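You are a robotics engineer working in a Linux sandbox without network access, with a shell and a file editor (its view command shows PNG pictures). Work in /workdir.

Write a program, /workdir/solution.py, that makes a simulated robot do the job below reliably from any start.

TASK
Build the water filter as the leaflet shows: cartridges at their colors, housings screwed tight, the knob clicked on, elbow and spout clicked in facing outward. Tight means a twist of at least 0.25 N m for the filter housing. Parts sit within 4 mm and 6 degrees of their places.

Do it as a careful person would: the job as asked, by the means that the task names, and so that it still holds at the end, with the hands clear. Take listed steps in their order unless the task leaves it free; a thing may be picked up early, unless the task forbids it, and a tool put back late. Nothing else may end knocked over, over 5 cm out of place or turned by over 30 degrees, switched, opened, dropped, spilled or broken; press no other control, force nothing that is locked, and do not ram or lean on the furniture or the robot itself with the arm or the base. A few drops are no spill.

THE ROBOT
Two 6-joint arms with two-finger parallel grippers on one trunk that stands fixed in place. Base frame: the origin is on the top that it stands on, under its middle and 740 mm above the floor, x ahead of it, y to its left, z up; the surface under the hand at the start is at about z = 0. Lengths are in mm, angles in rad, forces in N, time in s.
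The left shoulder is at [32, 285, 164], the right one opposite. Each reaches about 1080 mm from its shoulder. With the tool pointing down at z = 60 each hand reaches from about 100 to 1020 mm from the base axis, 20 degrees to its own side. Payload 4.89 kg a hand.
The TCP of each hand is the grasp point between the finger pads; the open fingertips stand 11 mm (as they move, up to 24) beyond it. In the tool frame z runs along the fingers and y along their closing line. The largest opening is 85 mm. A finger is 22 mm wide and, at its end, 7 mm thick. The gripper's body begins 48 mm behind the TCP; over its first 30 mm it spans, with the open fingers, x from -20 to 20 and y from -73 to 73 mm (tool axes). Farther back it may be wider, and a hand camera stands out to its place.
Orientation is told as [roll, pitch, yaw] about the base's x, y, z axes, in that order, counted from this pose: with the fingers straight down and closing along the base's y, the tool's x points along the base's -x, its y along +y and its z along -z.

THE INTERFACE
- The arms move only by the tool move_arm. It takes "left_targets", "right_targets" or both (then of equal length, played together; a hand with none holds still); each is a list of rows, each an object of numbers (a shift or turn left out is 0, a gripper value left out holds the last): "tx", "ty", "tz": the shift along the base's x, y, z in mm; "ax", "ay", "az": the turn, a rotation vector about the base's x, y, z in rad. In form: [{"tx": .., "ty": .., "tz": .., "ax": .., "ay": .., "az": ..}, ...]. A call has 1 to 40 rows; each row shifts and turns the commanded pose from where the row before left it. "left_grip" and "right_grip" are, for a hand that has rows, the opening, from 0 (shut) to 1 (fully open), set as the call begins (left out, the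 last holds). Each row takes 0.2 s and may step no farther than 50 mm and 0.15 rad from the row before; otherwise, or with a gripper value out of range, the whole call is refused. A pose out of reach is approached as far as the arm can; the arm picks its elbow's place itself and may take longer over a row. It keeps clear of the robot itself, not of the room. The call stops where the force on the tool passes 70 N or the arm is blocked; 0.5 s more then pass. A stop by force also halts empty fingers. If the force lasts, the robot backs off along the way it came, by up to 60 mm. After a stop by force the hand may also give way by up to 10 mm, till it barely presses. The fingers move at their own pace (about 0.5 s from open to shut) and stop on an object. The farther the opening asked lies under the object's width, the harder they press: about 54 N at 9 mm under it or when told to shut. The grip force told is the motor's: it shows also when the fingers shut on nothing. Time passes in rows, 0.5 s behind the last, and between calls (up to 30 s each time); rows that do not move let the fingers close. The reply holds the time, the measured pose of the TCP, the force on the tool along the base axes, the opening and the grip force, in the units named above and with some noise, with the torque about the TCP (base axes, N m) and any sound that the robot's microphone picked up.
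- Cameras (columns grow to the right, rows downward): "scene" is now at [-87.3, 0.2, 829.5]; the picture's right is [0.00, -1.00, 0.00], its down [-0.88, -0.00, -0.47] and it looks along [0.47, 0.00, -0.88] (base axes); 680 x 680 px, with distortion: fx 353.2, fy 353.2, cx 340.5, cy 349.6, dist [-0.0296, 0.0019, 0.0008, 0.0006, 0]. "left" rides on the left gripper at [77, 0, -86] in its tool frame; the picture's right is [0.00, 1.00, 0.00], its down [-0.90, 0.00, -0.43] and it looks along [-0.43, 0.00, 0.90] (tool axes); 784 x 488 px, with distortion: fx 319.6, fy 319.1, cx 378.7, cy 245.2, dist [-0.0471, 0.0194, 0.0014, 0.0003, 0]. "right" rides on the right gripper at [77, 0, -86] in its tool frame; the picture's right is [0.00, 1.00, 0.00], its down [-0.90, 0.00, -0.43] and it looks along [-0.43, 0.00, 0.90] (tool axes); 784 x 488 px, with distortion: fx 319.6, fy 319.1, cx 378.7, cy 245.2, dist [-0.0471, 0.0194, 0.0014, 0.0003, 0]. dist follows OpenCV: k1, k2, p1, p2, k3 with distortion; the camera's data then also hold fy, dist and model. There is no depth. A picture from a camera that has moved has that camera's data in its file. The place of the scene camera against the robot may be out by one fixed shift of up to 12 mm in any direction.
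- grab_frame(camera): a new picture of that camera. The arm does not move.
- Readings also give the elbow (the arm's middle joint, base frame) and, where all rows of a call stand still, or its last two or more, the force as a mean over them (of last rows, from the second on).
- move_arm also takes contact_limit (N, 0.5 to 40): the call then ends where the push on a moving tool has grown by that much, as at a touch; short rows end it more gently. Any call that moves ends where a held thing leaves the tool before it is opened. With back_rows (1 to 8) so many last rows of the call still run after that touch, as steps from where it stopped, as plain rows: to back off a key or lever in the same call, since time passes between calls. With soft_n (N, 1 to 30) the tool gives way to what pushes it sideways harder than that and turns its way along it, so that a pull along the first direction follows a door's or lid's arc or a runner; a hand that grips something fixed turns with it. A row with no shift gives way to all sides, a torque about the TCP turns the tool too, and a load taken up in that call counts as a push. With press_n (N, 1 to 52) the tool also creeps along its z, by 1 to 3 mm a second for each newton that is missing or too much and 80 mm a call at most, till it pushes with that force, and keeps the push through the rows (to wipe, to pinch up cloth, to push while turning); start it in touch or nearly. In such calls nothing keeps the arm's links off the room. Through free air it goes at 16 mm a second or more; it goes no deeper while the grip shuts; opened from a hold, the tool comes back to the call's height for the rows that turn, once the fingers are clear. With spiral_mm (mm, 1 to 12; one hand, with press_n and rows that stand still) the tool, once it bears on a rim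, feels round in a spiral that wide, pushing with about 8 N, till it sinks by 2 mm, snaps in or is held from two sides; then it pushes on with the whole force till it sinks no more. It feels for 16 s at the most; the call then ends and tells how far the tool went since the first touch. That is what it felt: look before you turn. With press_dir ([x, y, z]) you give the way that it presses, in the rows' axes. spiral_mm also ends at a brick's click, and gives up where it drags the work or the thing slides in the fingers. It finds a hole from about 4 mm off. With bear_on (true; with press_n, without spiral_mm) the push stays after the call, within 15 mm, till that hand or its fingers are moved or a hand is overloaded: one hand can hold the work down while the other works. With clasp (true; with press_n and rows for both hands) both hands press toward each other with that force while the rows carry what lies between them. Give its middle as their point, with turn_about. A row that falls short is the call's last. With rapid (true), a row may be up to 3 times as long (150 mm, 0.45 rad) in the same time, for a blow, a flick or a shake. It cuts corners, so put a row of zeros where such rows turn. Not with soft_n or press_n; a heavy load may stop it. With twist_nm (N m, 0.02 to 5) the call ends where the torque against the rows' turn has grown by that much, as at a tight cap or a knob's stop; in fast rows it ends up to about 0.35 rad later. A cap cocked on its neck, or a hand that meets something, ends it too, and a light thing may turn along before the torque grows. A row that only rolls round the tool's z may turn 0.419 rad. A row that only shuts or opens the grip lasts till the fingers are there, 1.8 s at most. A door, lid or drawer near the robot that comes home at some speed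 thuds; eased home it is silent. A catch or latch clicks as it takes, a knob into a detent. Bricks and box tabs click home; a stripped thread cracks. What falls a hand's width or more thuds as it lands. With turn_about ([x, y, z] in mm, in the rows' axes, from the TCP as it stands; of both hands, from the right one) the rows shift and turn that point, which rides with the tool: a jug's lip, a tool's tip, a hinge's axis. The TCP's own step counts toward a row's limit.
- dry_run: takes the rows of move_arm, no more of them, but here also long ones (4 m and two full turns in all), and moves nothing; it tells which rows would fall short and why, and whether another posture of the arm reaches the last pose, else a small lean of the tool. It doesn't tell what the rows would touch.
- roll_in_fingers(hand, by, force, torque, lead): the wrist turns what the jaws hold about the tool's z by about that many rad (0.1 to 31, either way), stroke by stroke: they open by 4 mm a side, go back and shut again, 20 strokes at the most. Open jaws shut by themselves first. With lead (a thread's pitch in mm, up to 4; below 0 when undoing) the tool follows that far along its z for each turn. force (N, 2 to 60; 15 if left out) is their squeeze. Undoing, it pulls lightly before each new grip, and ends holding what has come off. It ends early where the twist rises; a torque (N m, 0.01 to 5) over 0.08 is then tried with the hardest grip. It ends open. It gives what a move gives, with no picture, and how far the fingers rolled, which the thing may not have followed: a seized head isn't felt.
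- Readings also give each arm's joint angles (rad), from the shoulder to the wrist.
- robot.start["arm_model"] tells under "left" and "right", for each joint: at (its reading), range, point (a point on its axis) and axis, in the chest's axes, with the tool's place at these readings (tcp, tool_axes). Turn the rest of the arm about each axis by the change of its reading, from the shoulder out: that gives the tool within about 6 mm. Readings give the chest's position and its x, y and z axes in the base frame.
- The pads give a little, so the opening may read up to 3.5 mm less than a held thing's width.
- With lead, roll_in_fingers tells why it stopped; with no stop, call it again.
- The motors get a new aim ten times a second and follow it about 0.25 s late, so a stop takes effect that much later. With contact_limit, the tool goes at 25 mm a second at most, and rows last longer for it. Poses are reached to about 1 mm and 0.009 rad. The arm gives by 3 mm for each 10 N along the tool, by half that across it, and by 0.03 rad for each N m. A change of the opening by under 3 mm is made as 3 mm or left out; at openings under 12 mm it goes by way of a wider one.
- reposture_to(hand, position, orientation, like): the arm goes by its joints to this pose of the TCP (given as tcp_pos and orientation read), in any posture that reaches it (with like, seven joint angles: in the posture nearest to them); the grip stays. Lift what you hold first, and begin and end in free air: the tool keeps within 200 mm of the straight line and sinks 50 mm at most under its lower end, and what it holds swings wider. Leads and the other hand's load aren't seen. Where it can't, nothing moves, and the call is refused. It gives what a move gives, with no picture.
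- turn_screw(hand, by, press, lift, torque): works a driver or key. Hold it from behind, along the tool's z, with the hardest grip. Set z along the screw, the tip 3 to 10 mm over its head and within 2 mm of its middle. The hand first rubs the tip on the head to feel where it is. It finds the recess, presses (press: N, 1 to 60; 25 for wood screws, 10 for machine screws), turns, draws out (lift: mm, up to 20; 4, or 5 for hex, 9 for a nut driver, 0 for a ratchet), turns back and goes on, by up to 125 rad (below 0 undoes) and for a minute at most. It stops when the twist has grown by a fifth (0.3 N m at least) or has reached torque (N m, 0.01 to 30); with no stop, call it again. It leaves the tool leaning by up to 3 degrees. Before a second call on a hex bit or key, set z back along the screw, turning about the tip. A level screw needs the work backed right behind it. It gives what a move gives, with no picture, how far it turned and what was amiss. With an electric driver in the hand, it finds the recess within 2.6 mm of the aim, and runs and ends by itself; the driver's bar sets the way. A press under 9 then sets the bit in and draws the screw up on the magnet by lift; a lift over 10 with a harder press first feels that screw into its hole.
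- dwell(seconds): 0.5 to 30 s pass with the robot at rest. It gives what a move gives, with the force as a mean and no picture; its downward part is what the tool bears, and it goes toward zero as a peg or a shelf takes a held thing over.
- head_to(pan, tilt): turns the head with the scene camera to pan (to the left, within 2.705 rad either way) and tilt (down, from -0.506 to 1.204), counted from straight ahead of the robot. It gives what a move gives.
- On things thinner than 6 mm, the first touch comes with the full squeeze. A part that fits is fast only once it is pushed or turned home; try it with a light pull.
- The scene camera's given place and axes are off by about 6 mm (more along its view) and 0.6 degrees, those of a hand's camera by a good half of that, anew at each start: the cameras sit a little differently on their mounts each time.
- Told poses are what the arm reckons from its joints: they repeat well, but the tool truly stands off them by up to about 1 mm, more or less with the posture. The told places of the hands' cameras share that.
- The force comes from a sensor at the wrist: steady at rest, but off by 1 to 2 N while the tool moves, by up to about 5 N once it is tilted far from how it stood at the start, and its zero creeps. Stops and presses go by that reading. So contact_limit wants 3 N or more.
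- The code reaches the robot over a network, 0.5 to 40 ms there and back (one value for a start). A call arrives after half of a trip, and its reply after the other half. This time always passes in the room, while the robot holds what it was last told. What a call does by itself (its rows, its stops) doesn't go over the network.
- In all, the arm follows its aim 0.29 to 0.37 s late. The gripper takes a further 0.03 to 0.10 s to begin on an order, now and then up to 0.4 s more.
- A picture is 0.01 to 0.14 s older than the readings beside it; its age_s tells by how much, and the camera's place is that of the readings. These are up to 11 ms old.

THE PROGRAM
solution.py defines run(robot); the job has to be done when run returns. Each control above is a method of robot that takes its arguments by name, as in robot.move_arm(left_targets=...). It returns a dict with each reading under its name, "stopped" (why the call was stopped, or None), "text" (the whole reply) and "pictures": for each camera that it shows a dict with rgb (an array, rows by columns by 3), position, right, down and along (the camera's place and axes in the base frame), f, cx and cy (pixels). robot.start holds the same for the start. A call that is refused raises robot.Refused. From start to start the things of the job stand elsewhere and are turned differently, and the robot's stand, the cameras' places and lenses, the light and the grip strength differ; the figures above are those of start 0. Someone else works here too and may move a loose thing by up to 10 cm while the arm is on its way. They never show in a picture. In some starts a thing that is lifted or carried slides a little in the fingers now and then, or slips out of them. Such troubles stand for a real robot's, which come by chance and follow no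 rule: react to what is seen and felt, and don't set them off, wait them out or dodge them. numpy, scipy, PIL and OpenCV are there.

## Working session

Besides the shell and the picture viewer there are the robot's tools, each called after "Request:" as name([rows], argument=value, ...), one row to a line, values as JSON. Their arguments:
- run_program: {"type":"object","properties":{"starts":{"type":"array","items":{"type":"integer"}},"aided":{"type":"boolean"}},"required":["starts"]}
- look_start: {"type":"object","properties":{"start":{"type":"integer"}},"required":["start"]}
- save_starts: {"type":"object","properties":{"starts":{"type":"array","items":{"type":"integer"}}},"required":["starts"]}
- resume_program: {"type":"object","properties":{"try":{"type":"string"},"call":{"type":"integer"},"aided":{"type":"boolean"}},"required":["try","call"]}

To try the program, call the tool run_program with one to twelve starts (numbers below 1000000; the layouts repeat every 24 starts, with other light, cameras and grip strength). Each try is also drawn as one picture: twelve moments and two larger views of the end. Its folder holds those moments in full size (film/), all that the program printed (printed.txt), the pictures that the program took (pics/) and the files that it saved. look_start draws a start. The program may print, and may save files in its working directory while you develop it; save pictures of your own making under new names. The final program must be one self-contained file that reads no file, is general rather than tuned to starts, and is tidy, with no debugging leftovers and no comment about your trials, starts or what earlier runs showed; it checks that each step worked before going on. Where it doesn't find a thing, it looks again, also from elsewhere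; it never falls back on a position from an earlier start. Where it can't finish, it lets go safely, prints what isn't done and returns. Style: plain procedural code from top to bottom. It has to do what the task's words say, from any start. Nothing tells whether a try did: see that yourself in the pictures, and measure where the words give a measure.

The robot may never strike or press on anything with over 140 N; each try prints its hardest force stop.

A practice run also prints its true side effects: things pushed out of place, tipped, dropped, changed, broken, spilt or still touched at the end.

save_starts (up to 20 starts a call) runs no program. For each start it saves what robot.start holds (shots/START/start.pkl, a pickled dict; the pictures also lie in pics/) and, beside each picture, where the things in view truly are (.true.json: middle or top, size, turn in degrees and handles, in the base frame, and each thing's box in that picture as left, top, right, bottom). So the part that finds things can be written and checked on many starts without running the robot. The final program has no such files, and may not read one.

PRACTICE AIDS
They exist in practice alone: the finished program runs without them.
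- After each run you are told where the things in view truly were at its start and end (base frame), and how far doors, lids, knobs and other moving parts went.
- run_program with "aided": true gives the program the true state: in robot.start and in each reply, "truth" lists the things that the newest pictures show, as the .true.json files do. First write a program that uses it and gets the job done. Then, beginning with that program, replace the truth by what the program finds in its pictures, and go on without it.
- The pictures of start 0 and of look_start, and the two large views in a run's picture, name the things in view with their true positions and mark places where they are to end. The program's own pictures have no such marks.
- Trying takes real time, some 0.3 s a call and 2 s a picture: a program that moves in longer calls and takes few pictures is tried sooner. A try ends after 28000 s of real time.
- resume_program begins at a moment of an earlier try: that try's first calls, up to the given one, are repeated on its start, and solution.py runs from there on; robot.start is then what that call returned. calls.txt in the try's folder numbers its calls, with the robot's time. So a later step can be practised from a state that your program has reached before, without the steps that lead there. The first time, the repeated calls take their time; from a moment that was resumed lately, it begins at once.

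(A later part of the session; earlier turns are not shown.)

```bash
cd /workdir && ls && ls dev && cat dev/x10.py && wc -l src/* && md5sum solution.py final_a.py
```

```text
data
dev
final_a.py
pics
runs
shots
solution.py
src
src_bak_045
src_bak_047
src_bak_053
start0
view
basefit.pkl
cam.py
d0.py
d1.py
d2.py
d3.py
dat.py
e1.py
e2.py
e3.py
e4.py
ed.py
final.sh
fit0.py
i1.py
lint.py
load.py
mk.sh
mon.sh
mont.py
p1.py
p2.py
p3.py
p4.py
p48.py
p49.py
p50.py
p51.py
pv.py
q1.py
q2.py
q3.py
r1.py
r10.py
r2.py
r3.py
r4.py
r5.py
r6.py
r7.py
r8.py
r9.py
recal.py
rp.py
shim.py
sum.sh
t1.py
t10.py
t11.py
t2.py
t3.py
t4.py
t5.py
t6.py
t7.py
t8.py
t9.py
tab.py
top.py
v1.py
v10.py
v11.py
v12.py
v13.py
v14.py
v15.py
v2.py
v3.py
v4.py
v5.py
v6.py
v7.py
v8.py
v9.py
vlib.py
x1.py
x10.py
x2.py
x3.py
x4.py
x5.py
x6.py
x7.py
x8.py
x9.py
xlib.py

class Enough(Exception): pass
_do_step, _run = do_step, run
def do_step(job, step):
    global RING_DRIFT
    RING_DRIFT = (0.6, 1.2)[(STEPS.index(step) + int(job['robot'].start['left_tcp_pos'][0])) % 2]
    log('drift', RING_DRIFT)
    _do_step(job, step)
    if STEPS.index(step) == 3: raise Enough
def make_way(job): pass
def run(robot):
    try: _run(robot)
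    except Enough: print('stopped after the rings')
   101 src/10_geometry.py
   173 src/20_shapes.py
   108 src/30_arm.py
   271 src/40_paths.py
   143 src/50_edges.py
   339 src/55_search.py
   322 src/60_looking.py
   317 src/70_grasps.py
   233 src/80_handling.py
   315 src/90_steps.py
  2322 total
2766b35d57a99a55d0f97de9eeecd6ed  solution.py
2766b35d57a99a55d0f97de9eeecd6ed  final_a.py
```

```bash
cd /workdir && cat src/90_steps*
```

```text
# ---------------------------------------------------------------- fastening the parts

TIGHT_TWIST, LEAST_TWIST = 0.6, 0.42


def come_over(job, hold, turn=0.0):
    """Brings a hand over the newest part and measures that. Gives the hand, its pose for the hold and its reach."""
    for _ in range(5):
        hand, tool, reach = plan_stroke(job, hold, turn)
        if not come_near(job, hand, tool, hold["opening"]):
            continue
        inspect(job, hand)
        tool = grasp_like(job, newest_part(job), hold, tool)
        if tool is not None:
            return hand, tool, reach
    raise RuntimeError("no hand comes over the %s" % job["parts"][-1][0])


def turn_part(job, hand, angle, step, **options):
    """Turns the hand with the newest part about that part's axis. Tells why it was stopped, if it was."""
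    axes, before = newest_part(job)["pose"], tool_now(job, hand)
    angles = np.linspace(0, angle, int(abs(angle) / step) + 2)
    goals = axes @ spin(np.r_[angles[1:], angle, angle]) @ inverse(axes) @ job["aim"][hand]
    stopped = move(job, hand, goals, **options)
    reseat(job, job["parts"][-1][1] @ spin(turn_between(before, tool_now(job, hand))[2]))
    log("  turn", round(angle, 2), (tool_now(job, hand) - before)[:3, 3], job["reading"][hand + "_force"], job["reading"][hand + "_torque"], (stopped or "")[:40])
    return stopped


def touch_top(job):
    """Sets shut fingertips on top of the newest part. Gives the hand and how far the TCP is over the part's foot."""
    top = bounds(SHAPES[job["parts"][-1][0]])[1][2]
    hand, tool, _ = come_over(job, new_hold((0, 0, top + PAD_DEPTH), 0, gap=0))
    go_straight(job, hand, backed(tool, 14), within=0.8)
    feel_way(job, hand, backed(tool, -14), 0.8)
    return hand, top + fingertip(0)


def settle_ring(job):
    """Looks whether the newest ring lies flat. If not, fingertips spread it off the boss's top and press it down."""
    for presses in itertools.count():
        found = inspect(job, job["working hand"])
        if found[2, 3] < DECK + 13 and found[2, 2] > np.cos(0.17):
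            return
        if presses == 6:
            raise RuntimeError("a ring does not lie flat")
        # The part's x is taken toward its low side, and the fingers close along that.
        reseat(job, pose(job["parts"][-1][1][:3, 3], (0, 0, heading(found[:3, 2]))))
        low_side = (job["base"]["pose"] @ job["parts"][-1][1])[:3, 0]
        hand, tool, _ = come_over(job, new_hold((0, 0, 50), 44, turns=SQUARE[:1], gap=0))
        over_boss = raised(tool, BOSS_TOP + 1 + fingertip(22) - tool[2, 3])
        if found[2, 3] + RING_WALL * length(found[:2, 2]) > BOSS_TOP - 2:
            grip(job, hand, 16)
            go_straight(job, hand, raised(over_boss, 25), within=0.6)
            feel_way(job, hand, over_boss)
            grip(job, hand, 31)
        beside_boss = shifted(over_boss, 0.7 * low_side)
        go_straight(job, hand, raised(beside_boss, 15), within=0.4)
        grip(job, hand, 44)
        feel_way(job, hand, raised(beside_boss, DECK + 6 + fingertip(44) - beside_boss[2, 3]), limit=20)
        let_go(job, hand, 52)


def facing_error(job):
    kind, seat = job["parts"][-1]
    return wrapped(FACING[kind] - heading(seat[:3, 0]))


def turn_outward(job):
    """Turns the newest part until it is seen to face outward.

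    The spout glints too much to be measured finely. So it is always turned, by its hook, which the pads square.
    """
    kind = job["parts"][-1][0]
    hold, allowed = TOP_GRIPS[kind], 0.0 if kind == "spout" else 0.03
    for _ in range(6):
        hand, tool, reach = come_over(job, hold, facing_error(job))
        log("facing", round(57.3 * facing_error(job), 1), round(57.3 * reach))
        if abs(facing_error(job)) < allowed:
            return
        close_on(job, hand, kind, hold, tool)
        turn_part(job, hand, np.clip(facing_error(job), -abs(reach) - 0.05, abs(reach) + 0.05), 0.1, twist_nm=0.3)
        let_go(job, hand, hold["opening"])
        if kind == "spout":
            allowed = 0.1 if abs(facing_error(job)) < 0.02 else 0.0
    raise RuntimeError("the %s does not turn outward" % kind)


def click_in(job):
    """Turns the newest part outward if it has a facing, and presses it ever harder until it is heard to snap."""
    kind = job["parts"][-1][0]
    if kind in FACING:
        turn_outward(job)
    if kind == "spout":
        hand, tool, _ = come_over(job, PRESSING_GRIP)
        close_on(job, hand, kind, PRESSING_GRIP, tool)
        over_foot = tool[2, 3] - job["parts"][-1][1][2, 3]
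    else:
        hand, over_foot = touch_top(job)
    for force in 20, 35, 50:
        move(job, hand, [job["aim"][hand]] * 10, press_n=force)
        snapped = "heard: snap" in job["reading"]["text"]
        foot = tool_now(job, hand)[2, 3] - over_foot
        log("press", force, snapped, round(foot, 2), job["reading"][hand + "_force"])
        if snapped:
            break
    let_go(job, hand, PRESSING_GRIP["opening"] if kind == "spout" else 0)
    if not snapped and foot > SEATS[kind][2] + 0.8:
        raise RuntimeError("the %s does not click in" % kind)
    reseat(job, levelled(job["parts"][-1][1], SEATS[kind][2]))
    inspect(job, hand)
    if kind in FACING and abs(facing_error(job)) > np.radians(6):
        print("The %s faces %.0f degrees aside." % (kind, np.degrees(facing_error(job))))


def screw_stroke(job, turn):
    """Turns the housing as far as one hold allows, pressing lightly. Tells whether its twist rose."""
    hold = TOP_GRIPS["housing"]
    hand, tool, reach = come_over(job, hold, turn)
    close_on(job, hand, "housing", hold, tool)
    stopped = turn_part(job, hand, reach, 0.1, press_n=8, twist_nm=0.15 if turn < 0 else 1.0)
    seat = job["parts"][-1][1]
    height = seat[2, 3] + tool_now(job, hand)[2, 3] - tool[2, 3]
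    reseat(job, levelled(seat, np.clip(height, SEATS["housing"][2], SEATS["housing"][1])))
    let_go(job, hand, hold["opening"])
    return bool(stopped)


def screw_tight(job):
    """Screws the housing down clockwise, makes sure that it is at the deck, and tightens it in small steps."""
    for _ in range(14):
        if screw_stroke(job, -6.0):
            hand, over_foot = touch_top(job)
            foot = tool_now(job, hand)[2, 3] - over_foot
            log("housing foot", round(foot, 2))
            let_go(job, hand, 0)
            reseat(job, levelled(job["parts"][-1][1], foot))
            if foot < SEATS["housing"][2] + 2.5:
                break
            # It has caught askew.
            screw_stroke(job, 3.0)
    else:
        raise RuntimeError("the housing does not screw down")
    hold = TOP_GRIPS["housing"]
    hand, tool, reach = come_over(job, hold, -0.8)
    at_rest, twist = job["reading"][hand + "_torque"][2], 0.0
    close_on(job, hand, "housing", hold, tool)
    for _ in range(int(-reach / 0.02)):
        turn_part(job, hand, -0.02, 0.03, press_n=16)
        twist = max(twist, job["reading"][hand + "_torque"][2] - at_rest)
        if twist > TIGHT_TWIST:
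            break
    let_go(job, hand, hold["opening"])
    if twist < LEAST_TWIST:
        raise RuntimeError("the housing does not get tight")


# ---------------------------------------------------------------- the job

STEPS = ([("elbow", INLET)] + [("ring", boss) for boss in BOSSES] + list(zip(CARTRIDGES, BOSSES))
         + [("housing", boss) for boss in BOSSES] + [("knob", STEM), ("spout", OUTLET)])


def count_in(job):
    """Counts the parts that are found at their sites as put on the base."""
    for kind, site in open_steps(job):
        for thing in things_like(job, kind):
            found = inverse(job["base"]["pose"]) @ thing["pose"]
            aside = length(found[:2, 3] - site)
            if aside < 15 if kind == "ring" else aside < 4 and found[2, 2] > 0.99 and found[2, 3] < SEATS[kind][1] + 4:
                log("count in", kind)
                add_part(job, thing, site)
                break


def put_aside(job, thing):
    """Puts a part on a clear spot. False if there is no way to take it."""
    holds, places = all_holds(thing["kind"]), free_places(job, thing["kind"], thing["pose"])
    if plan_move(job, picks_of(job, [thing], holds), places)[0] is None:
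        return False
    log("put aside", thing["kind"])
    put_on_table(job, fetch(job, [thing], holds, places), places)
    return True


def misses_at(job, thing):
    return [miss for miss in job["misses"] if gaps_to([thing], np.append(miss[:3, 3], 0)[None])[0] < 32]


def work_free(job, thing):
    """Gets a part out of a tight spot: takes away it or a part that hems it in, or shifts it with the fingertips."""
    misses = misses_at(job, thing)
    spheres = spheres_in(thing["pose"], np.insert(skin(thing["solids"], 8)[0], 3, 0, axis=1))
    job["misses"] = [miss for miss in job["misses"] if len(misses) < 3 or not among(miss, misses)]
    near = [other for other in job["things"] if other["kind"] in GRIPS and gaps_to([other], spheres).min() < 25]
    if len(misses) < 3 and any(put_aside(job, other) for other in [thing] + besides(near, thing)):
        return
    drag = plan_drag(job, [thing]) if thing["kind"] == "ring" else None
    push = None if drag else plan_nudge(job, thing)
    if drag:
        drag_ring(job, *drag)
    elif push:
        nudge(job, thing, *push)
    elif not put_aside(job, thing):
        raise RuntimeError("no hand gets at the " + thing["kind"])


def awkward_parts(job):
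    """The parts that lean, that grasps have failed on, or that are next and cannot be taken; the highest first."""
    parts = [thing for thing in job["things"] if thing["kind"] in GRIPS]
    awkward = [thing for thing in parts if thing["leans"] or len(misses_at(job, thing)) >= 3]
    for kind, _ in open_steps(job)[:1]:
        things = things_like(job, kind)
        if not picks_of(job, things, all_holds(kind)) and not (kind == "ring" and plan_drag(job, things)):
            awkward.append(things[0])
    return sorted(awkward, key=lambda thing: -centre_of(thing)[2])


def clear_up(job):
    """Looks round, and frees awkward parts one by one."""
    for _ in range(6):
        survey(job)
        count_in(job)
        awkward = awkward_parts(job)
        if not awkward:
            return
        work_free(job, awkward[0])
    survey(job)


def make_way(job):
    """Moves each part to a better spot now that could not be brought well to the base when its turn comes."""
    parts, gone = list(job["parts"]), []
    for kind, site in open_steps(job):
        later = with_parts(job, parts, gone)
        things, seats = things_like(later, kind), seats_at(later, kind, site)
        pick, merit = plan_move(later, picks_of(later, things, GRIPS[kind]), seats)
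        gone.append(pick and pick["thing"])
        if merit < FAIR_MERIT and kind != "ring":
            holds, places = all_holds(kind), better_places(job, later, kind, seats)
            if plan_move(job, picks_of(job, things, holds), places)[1] > merit + 3:
                log("shift", kind, merit)
                hand = fetch(job, things, holds, places)
                gone[-1] = job["held"][hand]
                put_on_table(job, hand, places)
        parts.append((kind, pose(site + (SEATS[kind][2],)) @ spin(FACING.get(kind, 0))))


def new_job(robot):
    job = {"robot": robot, "reading": robot.start, "working hand": "left", "held": dict.fromkeys(SIDE),
           "opening": {hand: robot.start[hand + "_gripper_width"] for hand in SIDE}, "self margin": 10,
           "mounts": {camera: pose() for camera in ("scene", *SIDE)}, "tints": {}, "calibrated": False, "surveys": 0,
           "things": [], "base": new_thing("base"), "parts": [], "fastened": [], "misses": [], "nudged at": []}
    job["aim"] = {hand: tool_now(job, hand) for hand in SIDE}
    # Until the table has been seen: where there may be walls and the leaflet.
    job["walls"] = [new_thing("walls", solids=[block("", (775, -2000, -100), (2000, 2000, 2000)),
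                                               block("", (-500, 640, -100), (2000, 2000, 2000)),
                                               block("", (600, -400, 0), (800, 400, 270))])]
    return job


def do_step(job, step):
    """Brings a step's part to its site, unless it is there, and fastens it."""
    kind, site = step
    log("== step", STEPS.index(step), kind, job["reading"]["t"])
    if step in open_steps(job):
        hand = fetch(job, things_like(job, kind), GRIPS[kind], seats_at(job, kind, site))
        put_on_base(job, hand, site)
    set_parts(job, sorted(job["parts"], key=lambda part: step_of(part) == step))
    if kind == "ring":
        settle_ring(job)
    elif kind in CARTRIDGES:
        inspect(job, job["working hand"])
    elif kind == "housing":
        screw_tight(job)
    else:
        click_in(job)
    job["fastened"].append(step)


def steps_left(job):
    return [step for step in STEPS if step in open_steps(job) or step not in job["fastened"]]


def build(job):
    clear_up(job)
    make_way(job)
    for step in steps_left(job):
        do_step(job, step)


def attempt(job, action, *arguments):
    """Does something, and tells whether that went without trouble."""
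    try:
        action(job, *arguments)
    except (RuntimeError, ValueError, IndexError, job["robot"].Refused) as trouble:
        print("Trouble: %s." % trouble)
        log("TROUBLE", repr(trouble), "|", job["reading"].get("stopped"), tool_now(job, job["working hand"])[:3, 3])
        return False
    return True


def run(robot):
    job, troubles = new_job(robot), []
    watch(job)
    while steps_left(job) and troubles.count(steps_left(job)[0]) < 8 and len(troubles) < 20:
        if not attempt(job, build):
            troubles.append(steps_left(job)[0])
            attempt(job, get_clear)
    for hand in job["working hand"], OTHER[job["working hand"]]:
        attempt(job, park, hand)
    undone = [kind for kind, _ in steps_left(job)]
    print("Not done: " + ", ".join(undone) if undone else "The filter is built.")
```

```bash
cd /workdir && cat src/80_handling* && cat dev/r1.py dev/r3.py dev/mk.sh dev/final.sh
```

```text
# ---------------------------------------------------------------- taking parts and putting them down

# Where a part is tried in turn: along and across the view of the hand's camera, which tells distance least well.
ASIDE = [(0, 0), (0, 0), (1.5, 0), (-1.5, 0), (3, 0), (-3, 0), (0.8, 1.4), (-0.8, -1.4), (0.8, -1.4), (-0.8, 1.4),
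         (4.5, 0), (-4.5, 0)]
# How far a ring drifts toward the fingers as it drops over its boss.
RING_DRIFT = 0.7


def feel_way(job, hand, goal, step=1.2, limit=5):
    """Goes slowly toward a pose until something is touched. Tells how far short of it the tool is."""
    move(job, hand, [goal], step, contact_limit=limit)
    log("  feel", (tool_now(job, hand) - goal)[:3, 3], job["reading"][hand + "_force"], (job["reading"]["stopped"] or "")[:40])
    return length((tool_now(job, hand) - goal)[:3, 3])


def come_near(job, hand, tool, opening):
    """Brings a hand before a tool pose. If there is no way, that pose is shunned from now on and False is told."""
    grip(job, hand, opening)
    try:
        travel(job, hand, backed(tool, STAND_OFF))
    except NoWay:
        log("  no way", hand, tool[:3, 3])
        job["misses"] += [tool, tool]
        return False
    return True


def let_go(job, hand, opening):
    grip(job, hand, opening)
    job["held"][hand] = None
    go_straight(job, hand, backed(job["aim"][hand], STAND_OFF), within=5)


def grasp_like(job, thing, hold, tool):
    """The tool pose for a hold that is like one planned before the thing was measured anew; None if none is."""
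    tools = [other for other in grasps(job, thing, hold)[0] if apart(other, tool) < 15]
    return min(tools, key=lambda other: apart(other, tool), default=None)


def skim(job, hand, tool, clearance):
    """Touches what a ring lies on, and raises the fingertips just clear of it. Tells how much too high they are."""
    go_straight(job, hand, backed(tool, 8), within=0.8)
    short = feel_way(job, hand, backed(tool, -5), 0.4, 3.5) - 5
    go_straight(job, hand, raised(tool_now(job, hand), clearance), within=0.35)
    return short


def close_on(job, hand, kind, hold, tool):
    """Comes to a tool pose along the fingers and shuts them on a part."""
    if hold["wall"]:
        short = skim(job, hand, tool, 0.9)
    else:
        go_straight(job, hand, backed(tool, 32), within=0.8)
        short = feel_way(job, hand, tool, 3)
    if short > 3:
        raise RuntimeError("something is in the way to the " + kind)
    width = grip(job, hand, hold["shut"])
    log("  closed", kind, width, job["reading"][hand + "_finger_force"])
    if abs(width - hold["width"]) > 3.5:
        raise RuntimeError("the fingers missed the " + kind)


def drag_ring(job, hand, ring, tool, shift):
    """Draws a ring that cannot be pinched to a better spot, with shut fingertips inside it."""
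    ring["handled"] = True
    log("drag", hand, ring["pose"][:3, 3], shift, tool[:3, 2])
    if not come_near(job, hand, tool, 0):
        return
    planned = ring["pose"][:3, 3] * (1, 1, 0)
    locate(job, look(job, hand, wide=True), ring)
    if skim(job, hand, shifted(tool, ring["pose"][:3, 3] * (1, 1, 0) - planned), 1.4) > 3:
        raise RuntimeError("something is in the way to the ring")
    end = shifted(job["aim"][hand], shift)
    if feel_way(job, hand, shifted(end, DRAG_SLACK * unit(shift)), 3) > 3:
        raise RuntimeError("something is in the way of the ring")
    go_straight(job, hand, end)
    flat = levelled(ring["pose"], ring["pose"][2, 3] if rest_under(job, ring) else 0)
    ring.update(pose=shifted(flat, shift), leans=False)
    let_go(job, hand, 0)


def nudge(job, thing, hand, tool, shift, spot):
    """Pushes a part along with shut fingertips; where they land on it, they press lightly and take it with them."""
    thing["handled"] = True
    job["nudged at"].append(spot)
    log("nudge", thing["kind"], hand, centre_of(thing), spot, shift, tool[:3, 2])
    if not come_near(job, hand, tool, 0):
        return
    go_straight(job, hand, backed(tool, 20))
    feel_way(job, hand, backed(tool, -3), 0.8, 4)
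    if job["reading"]["stopped"]:
        feel_way(job, hand, raised(job["aim"][hand], -2.5), 0.8, 15)
    feel_way(job, hand, shifted(job["aim"][hand], shift), 3, 15)
    let_go(job, hand, 0)


def fetch(job, things, holds, places):
    """Takes up the one of the things that can best be brought to one of the places. Gives the hand."""
    for _ in range(7):
        pick = plan_move(job, picks_of(job, things, holds), places)[0]
        drag = plan_drag(job, things) if pick is None and holds[0]["wall"] else None
        if drag:
            drag_ring(job, *drag)
            continue
        if pick is None:
            break
        hand, thing, hold = pick["hand"], pick["thing"], pick["hold"]
        thing["handled"] = True
        log("fetch", thing["kind"], hand, thing["pose"][:3, 3], "lie", as_held(pick)["in hand"][:3, 2], "merit", round(pick["merit"], 1))
        if not come_near(job, hand, pick["tool"], hold["opening"]):
            continue
        locate(job, look(job, hand, wide=True), thing)
        tool = grasp_like(job, thing, hold, pick["tool"])
        if tool is not None and room_to_take(job, hand, thing, tool[None], hold)[0] > 0.5:
            job["misses"].append(tool)
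            close_on(job, hand, thing["kind"], hold, tool)
            # What stands askew on a peg comes off along its own axis.
            upward = thing["pose"][:3, 2] * np.sign(thing["pose"][2, 2])
            if feel_way(job, hand, shifted(tool, LIFT * (upward if upward[2] > 0.85 else UP)), 5, 8) > 3:
                raise RuntimeError("the %s does not come up" % thing["kind"])
            job["misses"].pop()
            thing.update(as_held(dict(pick, tool=tool)), leans=False)
            job["held"][hand], job["things"] = thing, besides(job["things"], thing)
            return hand
    raise RuntimeError("there is no way to take the " + things[0]["kind"])


def still_holds(job, hand):
    held = job["held"][hand]
    return held is not None and abs(job["reading"][hand + "_gripper_width"] - held["hold"]["width"]) < 4


def carry_over(job, hand, places):
    """Carries the held part over the best of the places that there is a way to, and gives that place."""
    held = job["held"][hand]
    merits = place_merits(job, hand, held, places)
    for place in places["poses"][np.argsort(-merits)[:min(5, np.sum(merits > -np.inf))]]:
        try:
            travel(job, hand, raised(place, places["rise"] + LIFT) @ inverse(held["in hand"]))
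        except NoWay:
            log("  no way", hand, place[:3, 3])
            continue
        if not still_holds(job, hand):
            raise RuntimeError("the %s has slipped out" % held["kind"])
        return place
    raise RuntimeError("there is no room to put down the " + held["kind"])


def put_on_table(job, hand, places):
    held, place = job["held"][hand], carry_over(job, hand, places)
    locate_in_hand(job, hand, look(job, hand)[0])
    feel_way(job, hand, raised(place, 12) @ inverse(held["in hand"]), 4)
    feel_way(job, hand, raised(place, -3) @ inverse(held["in hand"]), 0.7, 3.5)
    held["pose"] = place
    job["things"].append(held)
    let_go(job, hand, held["hold"]["opening"])


def line_up(job, hand, site, height, aside=(0, 0, 0)):
    """Holds the part upright over a site, its foot at a height. False if that is not near where it is."""
    held = job["held"][hand]
    for _ in range(4):
        locate_in_hand(job, hand, look(job, hand)[0])
        seat = levelled(held["pose"], held["pose"][2, 3])
        seat[:2, 3] = (carried(job["base"]["pose"], (*site, 0))[0] + aside)[:2]
        if held["kind"] == "ring":
            seat = shifted(seat, RING_DRIFT * unit((held["pose"] - tool_now(job, hand))[:3, 3] * (1, 1, 0)))
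        if apart(seat @ inverse(held["in hand"]), tool_now(job, hand)) > 15:
            return False
        seat[2, 3] = height
        miss = apart(seat, held["pose"])
        log("  line up", (seat - held["pose"])[:3, 3])
        go_straight(job, hand, seat @ inverse(held["in hand"]), within=0.5, step=8)
        if miss < (1.2 if held["kind"] == "ring" else 2.5):
            break
    return True


def lower(job, hand, depth, limit):
    """Lowers the held part gently, and follows where a chamfer leads it. Tells whether it got so deep."""
    height = job["aim"][hand][2, 3] - depth
    for _ in range(4):
        before = job["aim"][hand]
        if feel_way(job, hand, raised(before, height - before[2, 3]), 1.0, limit) < 2.5:
            return True
        if length((tool_now(job, hand) - before)[:2, 3]) < 0.6:
            break
    return False


def put_on_base(job, hand, site):
    """Lowers the held part to its site. Where it meets a rim, it is raised and tried a little to one side."""
    held = job["held"][hand]
    kind, (first_touch, height, _) = held["kind"], SEATS[held["kind"]]
    carry_over(job, hand, seats_at(job, kind, site))
    for along_view, across_view in ASIDE:
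        closing = job["aim"][hand][:3, 1]
        aside = along_view * np.cross(UP, closing) + across_view * closing
        if not line_up(job, hand, site, first_touch + HOVER, aside):
            carry_over(job, hand, seats_at(job, kind, site))
            continue
        hover = job["aim"][hand]
        if lower(job, hand, first_touch + HOVER - height, 14 if kind in FACING else 8):
            if kind != "ring" or line_up(job, hand, site, height):
                break
        go_straight(job, hand, hover, step=5)
    else:
        raise RuntimeError("the %s does not go into its place" % kind)
    add_part(job, held, site)
    let_go(job, hand, 13 if kind == "ring" else held["hold"]["opening"])


def get_clear(job):
    """Puts down what the working hand holds, opens it and draws it back from whatever it is at."""
    hand = job["working hand"]
    if still_holds(job, hand):
        try:
            feel_way(job, hand, raised(tool_now(job, hand), 20), 4, 15)
            held = job["held"][hand]
            put_on_table(job, hand, free_places(job, held["kind"], tool_now(job, hand) @ held["in hand"]))
        except (RuntimeError, job["robot"].Refused):
            feel_way(job, hand, raised(tool_now(job, hand), -tool_now(job, hand)[2, 3]), 2)
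    job["held"][hand] = None
    grip(job, hand, min(job["reading"][hand + "_gripper_width"] + 14, FULL_OPENING))
    for _ in range(3):
        tool, back = tool_now(job, hand), backed(tool_now(job, hand), 30)
        joints = np.array([joints_now(job, hand), joints_for(hand, back)])
        room_here, room_back = room(job, hand, joints, job["opening"][hand])
        if tool[2, 3] < 200 and room_here < 25 or tool[2, 3] < 130 and room_back > 10:
            feel_way(job, hand, back, 5, 15)
import glob,re,sys
for d in sorted(sum([glob.glob('/workdir/runs/%s*'%p) for p in sys.argv[1:]],[])):
    try: L=open(d+'/log.txt').read().split('\n')
    except OSError: continue
    cur=None;tr=None
    def flush():
        if cur and (len(cur)>2 or 't0 ' not in cur[1] or 1): print(' | '.join(cur))
    for l in L:
        m=re.search(r'== step (\d+) (\S+)',l)
        if m:
            if cur and len(cur)>1: flush()
            cur=[d[-12:]+' s'+m[1]] if m[2]=='ring' else None;seen=False
        if cur is None: continue
        m=re.search(r'truth ring \[.*, (\S+)\] tilt (\S+)',l)
        if m: tr='z%d t%s '%(float(m[1]),m[2])
        m=re.search(r'inspect ring \[(.*?)\]',l)
        if m:
            s=[float(x) for x in m[1].split()];cur.append('%s%.2f/%.2f'%(tr,s[0],max(s[1:])));seen=True
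        m=re.search(r'feel \[(.*?)\]',l)
        if m and seen: cur.append('F%.0f'%float(m[1].split()[2]))
exec(open('/workdir/dev/rp.py').read())
import re
out=[]
for d in sorted(sum([glob.glob('/workdir/runs/%s*'%p) for p in sys.argv[1:]],[])):
    F=frames(os.path.basename(d));first=False;fl=None
    for l in open(d+'/log.txt'):
        if 'line up' in l: first=True
        m=re.search(r'truth ring \[.*, (\S+)\] tilt (\S+)',l)
        if m: t=min(int(m[2]),180-int(m[2]))
        if 'inspect ring' in l and first:
            first=False;c=int(l.split()[0]);c=c if F[c]['camera']!='scene' else c-1;x=F[c]
            a=[np.array(v.split(),float) for v in re.findall(r'\[(.*?)\]',l)];k=1+np.argmax(a[0][1:]);f=a[1+k]
            axes=x['job']['base']['pose']@x['job']['parts'][-1][1];tool=tool_now(dict(reading=x['before']),x['camera'])
            low=axes[:3,:3]@Rotation.from_rotvec(f[3:]/57).as_matrix()[:,2]
            radial=unit((backed(tool,-STAND_OFF)[:3,3]-axes[:3,3])*(1,1,0));cam=unit(tool[:3,0]*(1,1,0))
            if t>5: out.append((low@radial,low@cam));print(d[-8:],c,x['camera'][0],t,'low side: to fingers %.2f to camera %.2f'%tuple(unit(np.array(out[-1]))))
print(unit(np.array(out)).mean(0))
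cd /workdir; cat src/*.py dev/shim.py $1 > solution.py; python3 -m pyflakes solution.py 2>/dev/null; python3 -c "import ast;ast.parse(open('solution.py').read())"
cd /workdir; cat src/*.py | grep -vE '^\s*(log\(|watch\(job\))' > solution.py; python3 dev/lint.py; python3 -c "import ast;ast.parse(open('solution.py').read())"; wc solution.py
```

```bash
cd /workdir && sh dev/mk.sh dev/x10.py && df -h . | tail -1 && free -g | head -2
```

```text
/dev/vda        252G  5.7G   76G   7% /
               total        used        free      shared  buff/cache   available
Mem:               3           0           3           0           0           3
```

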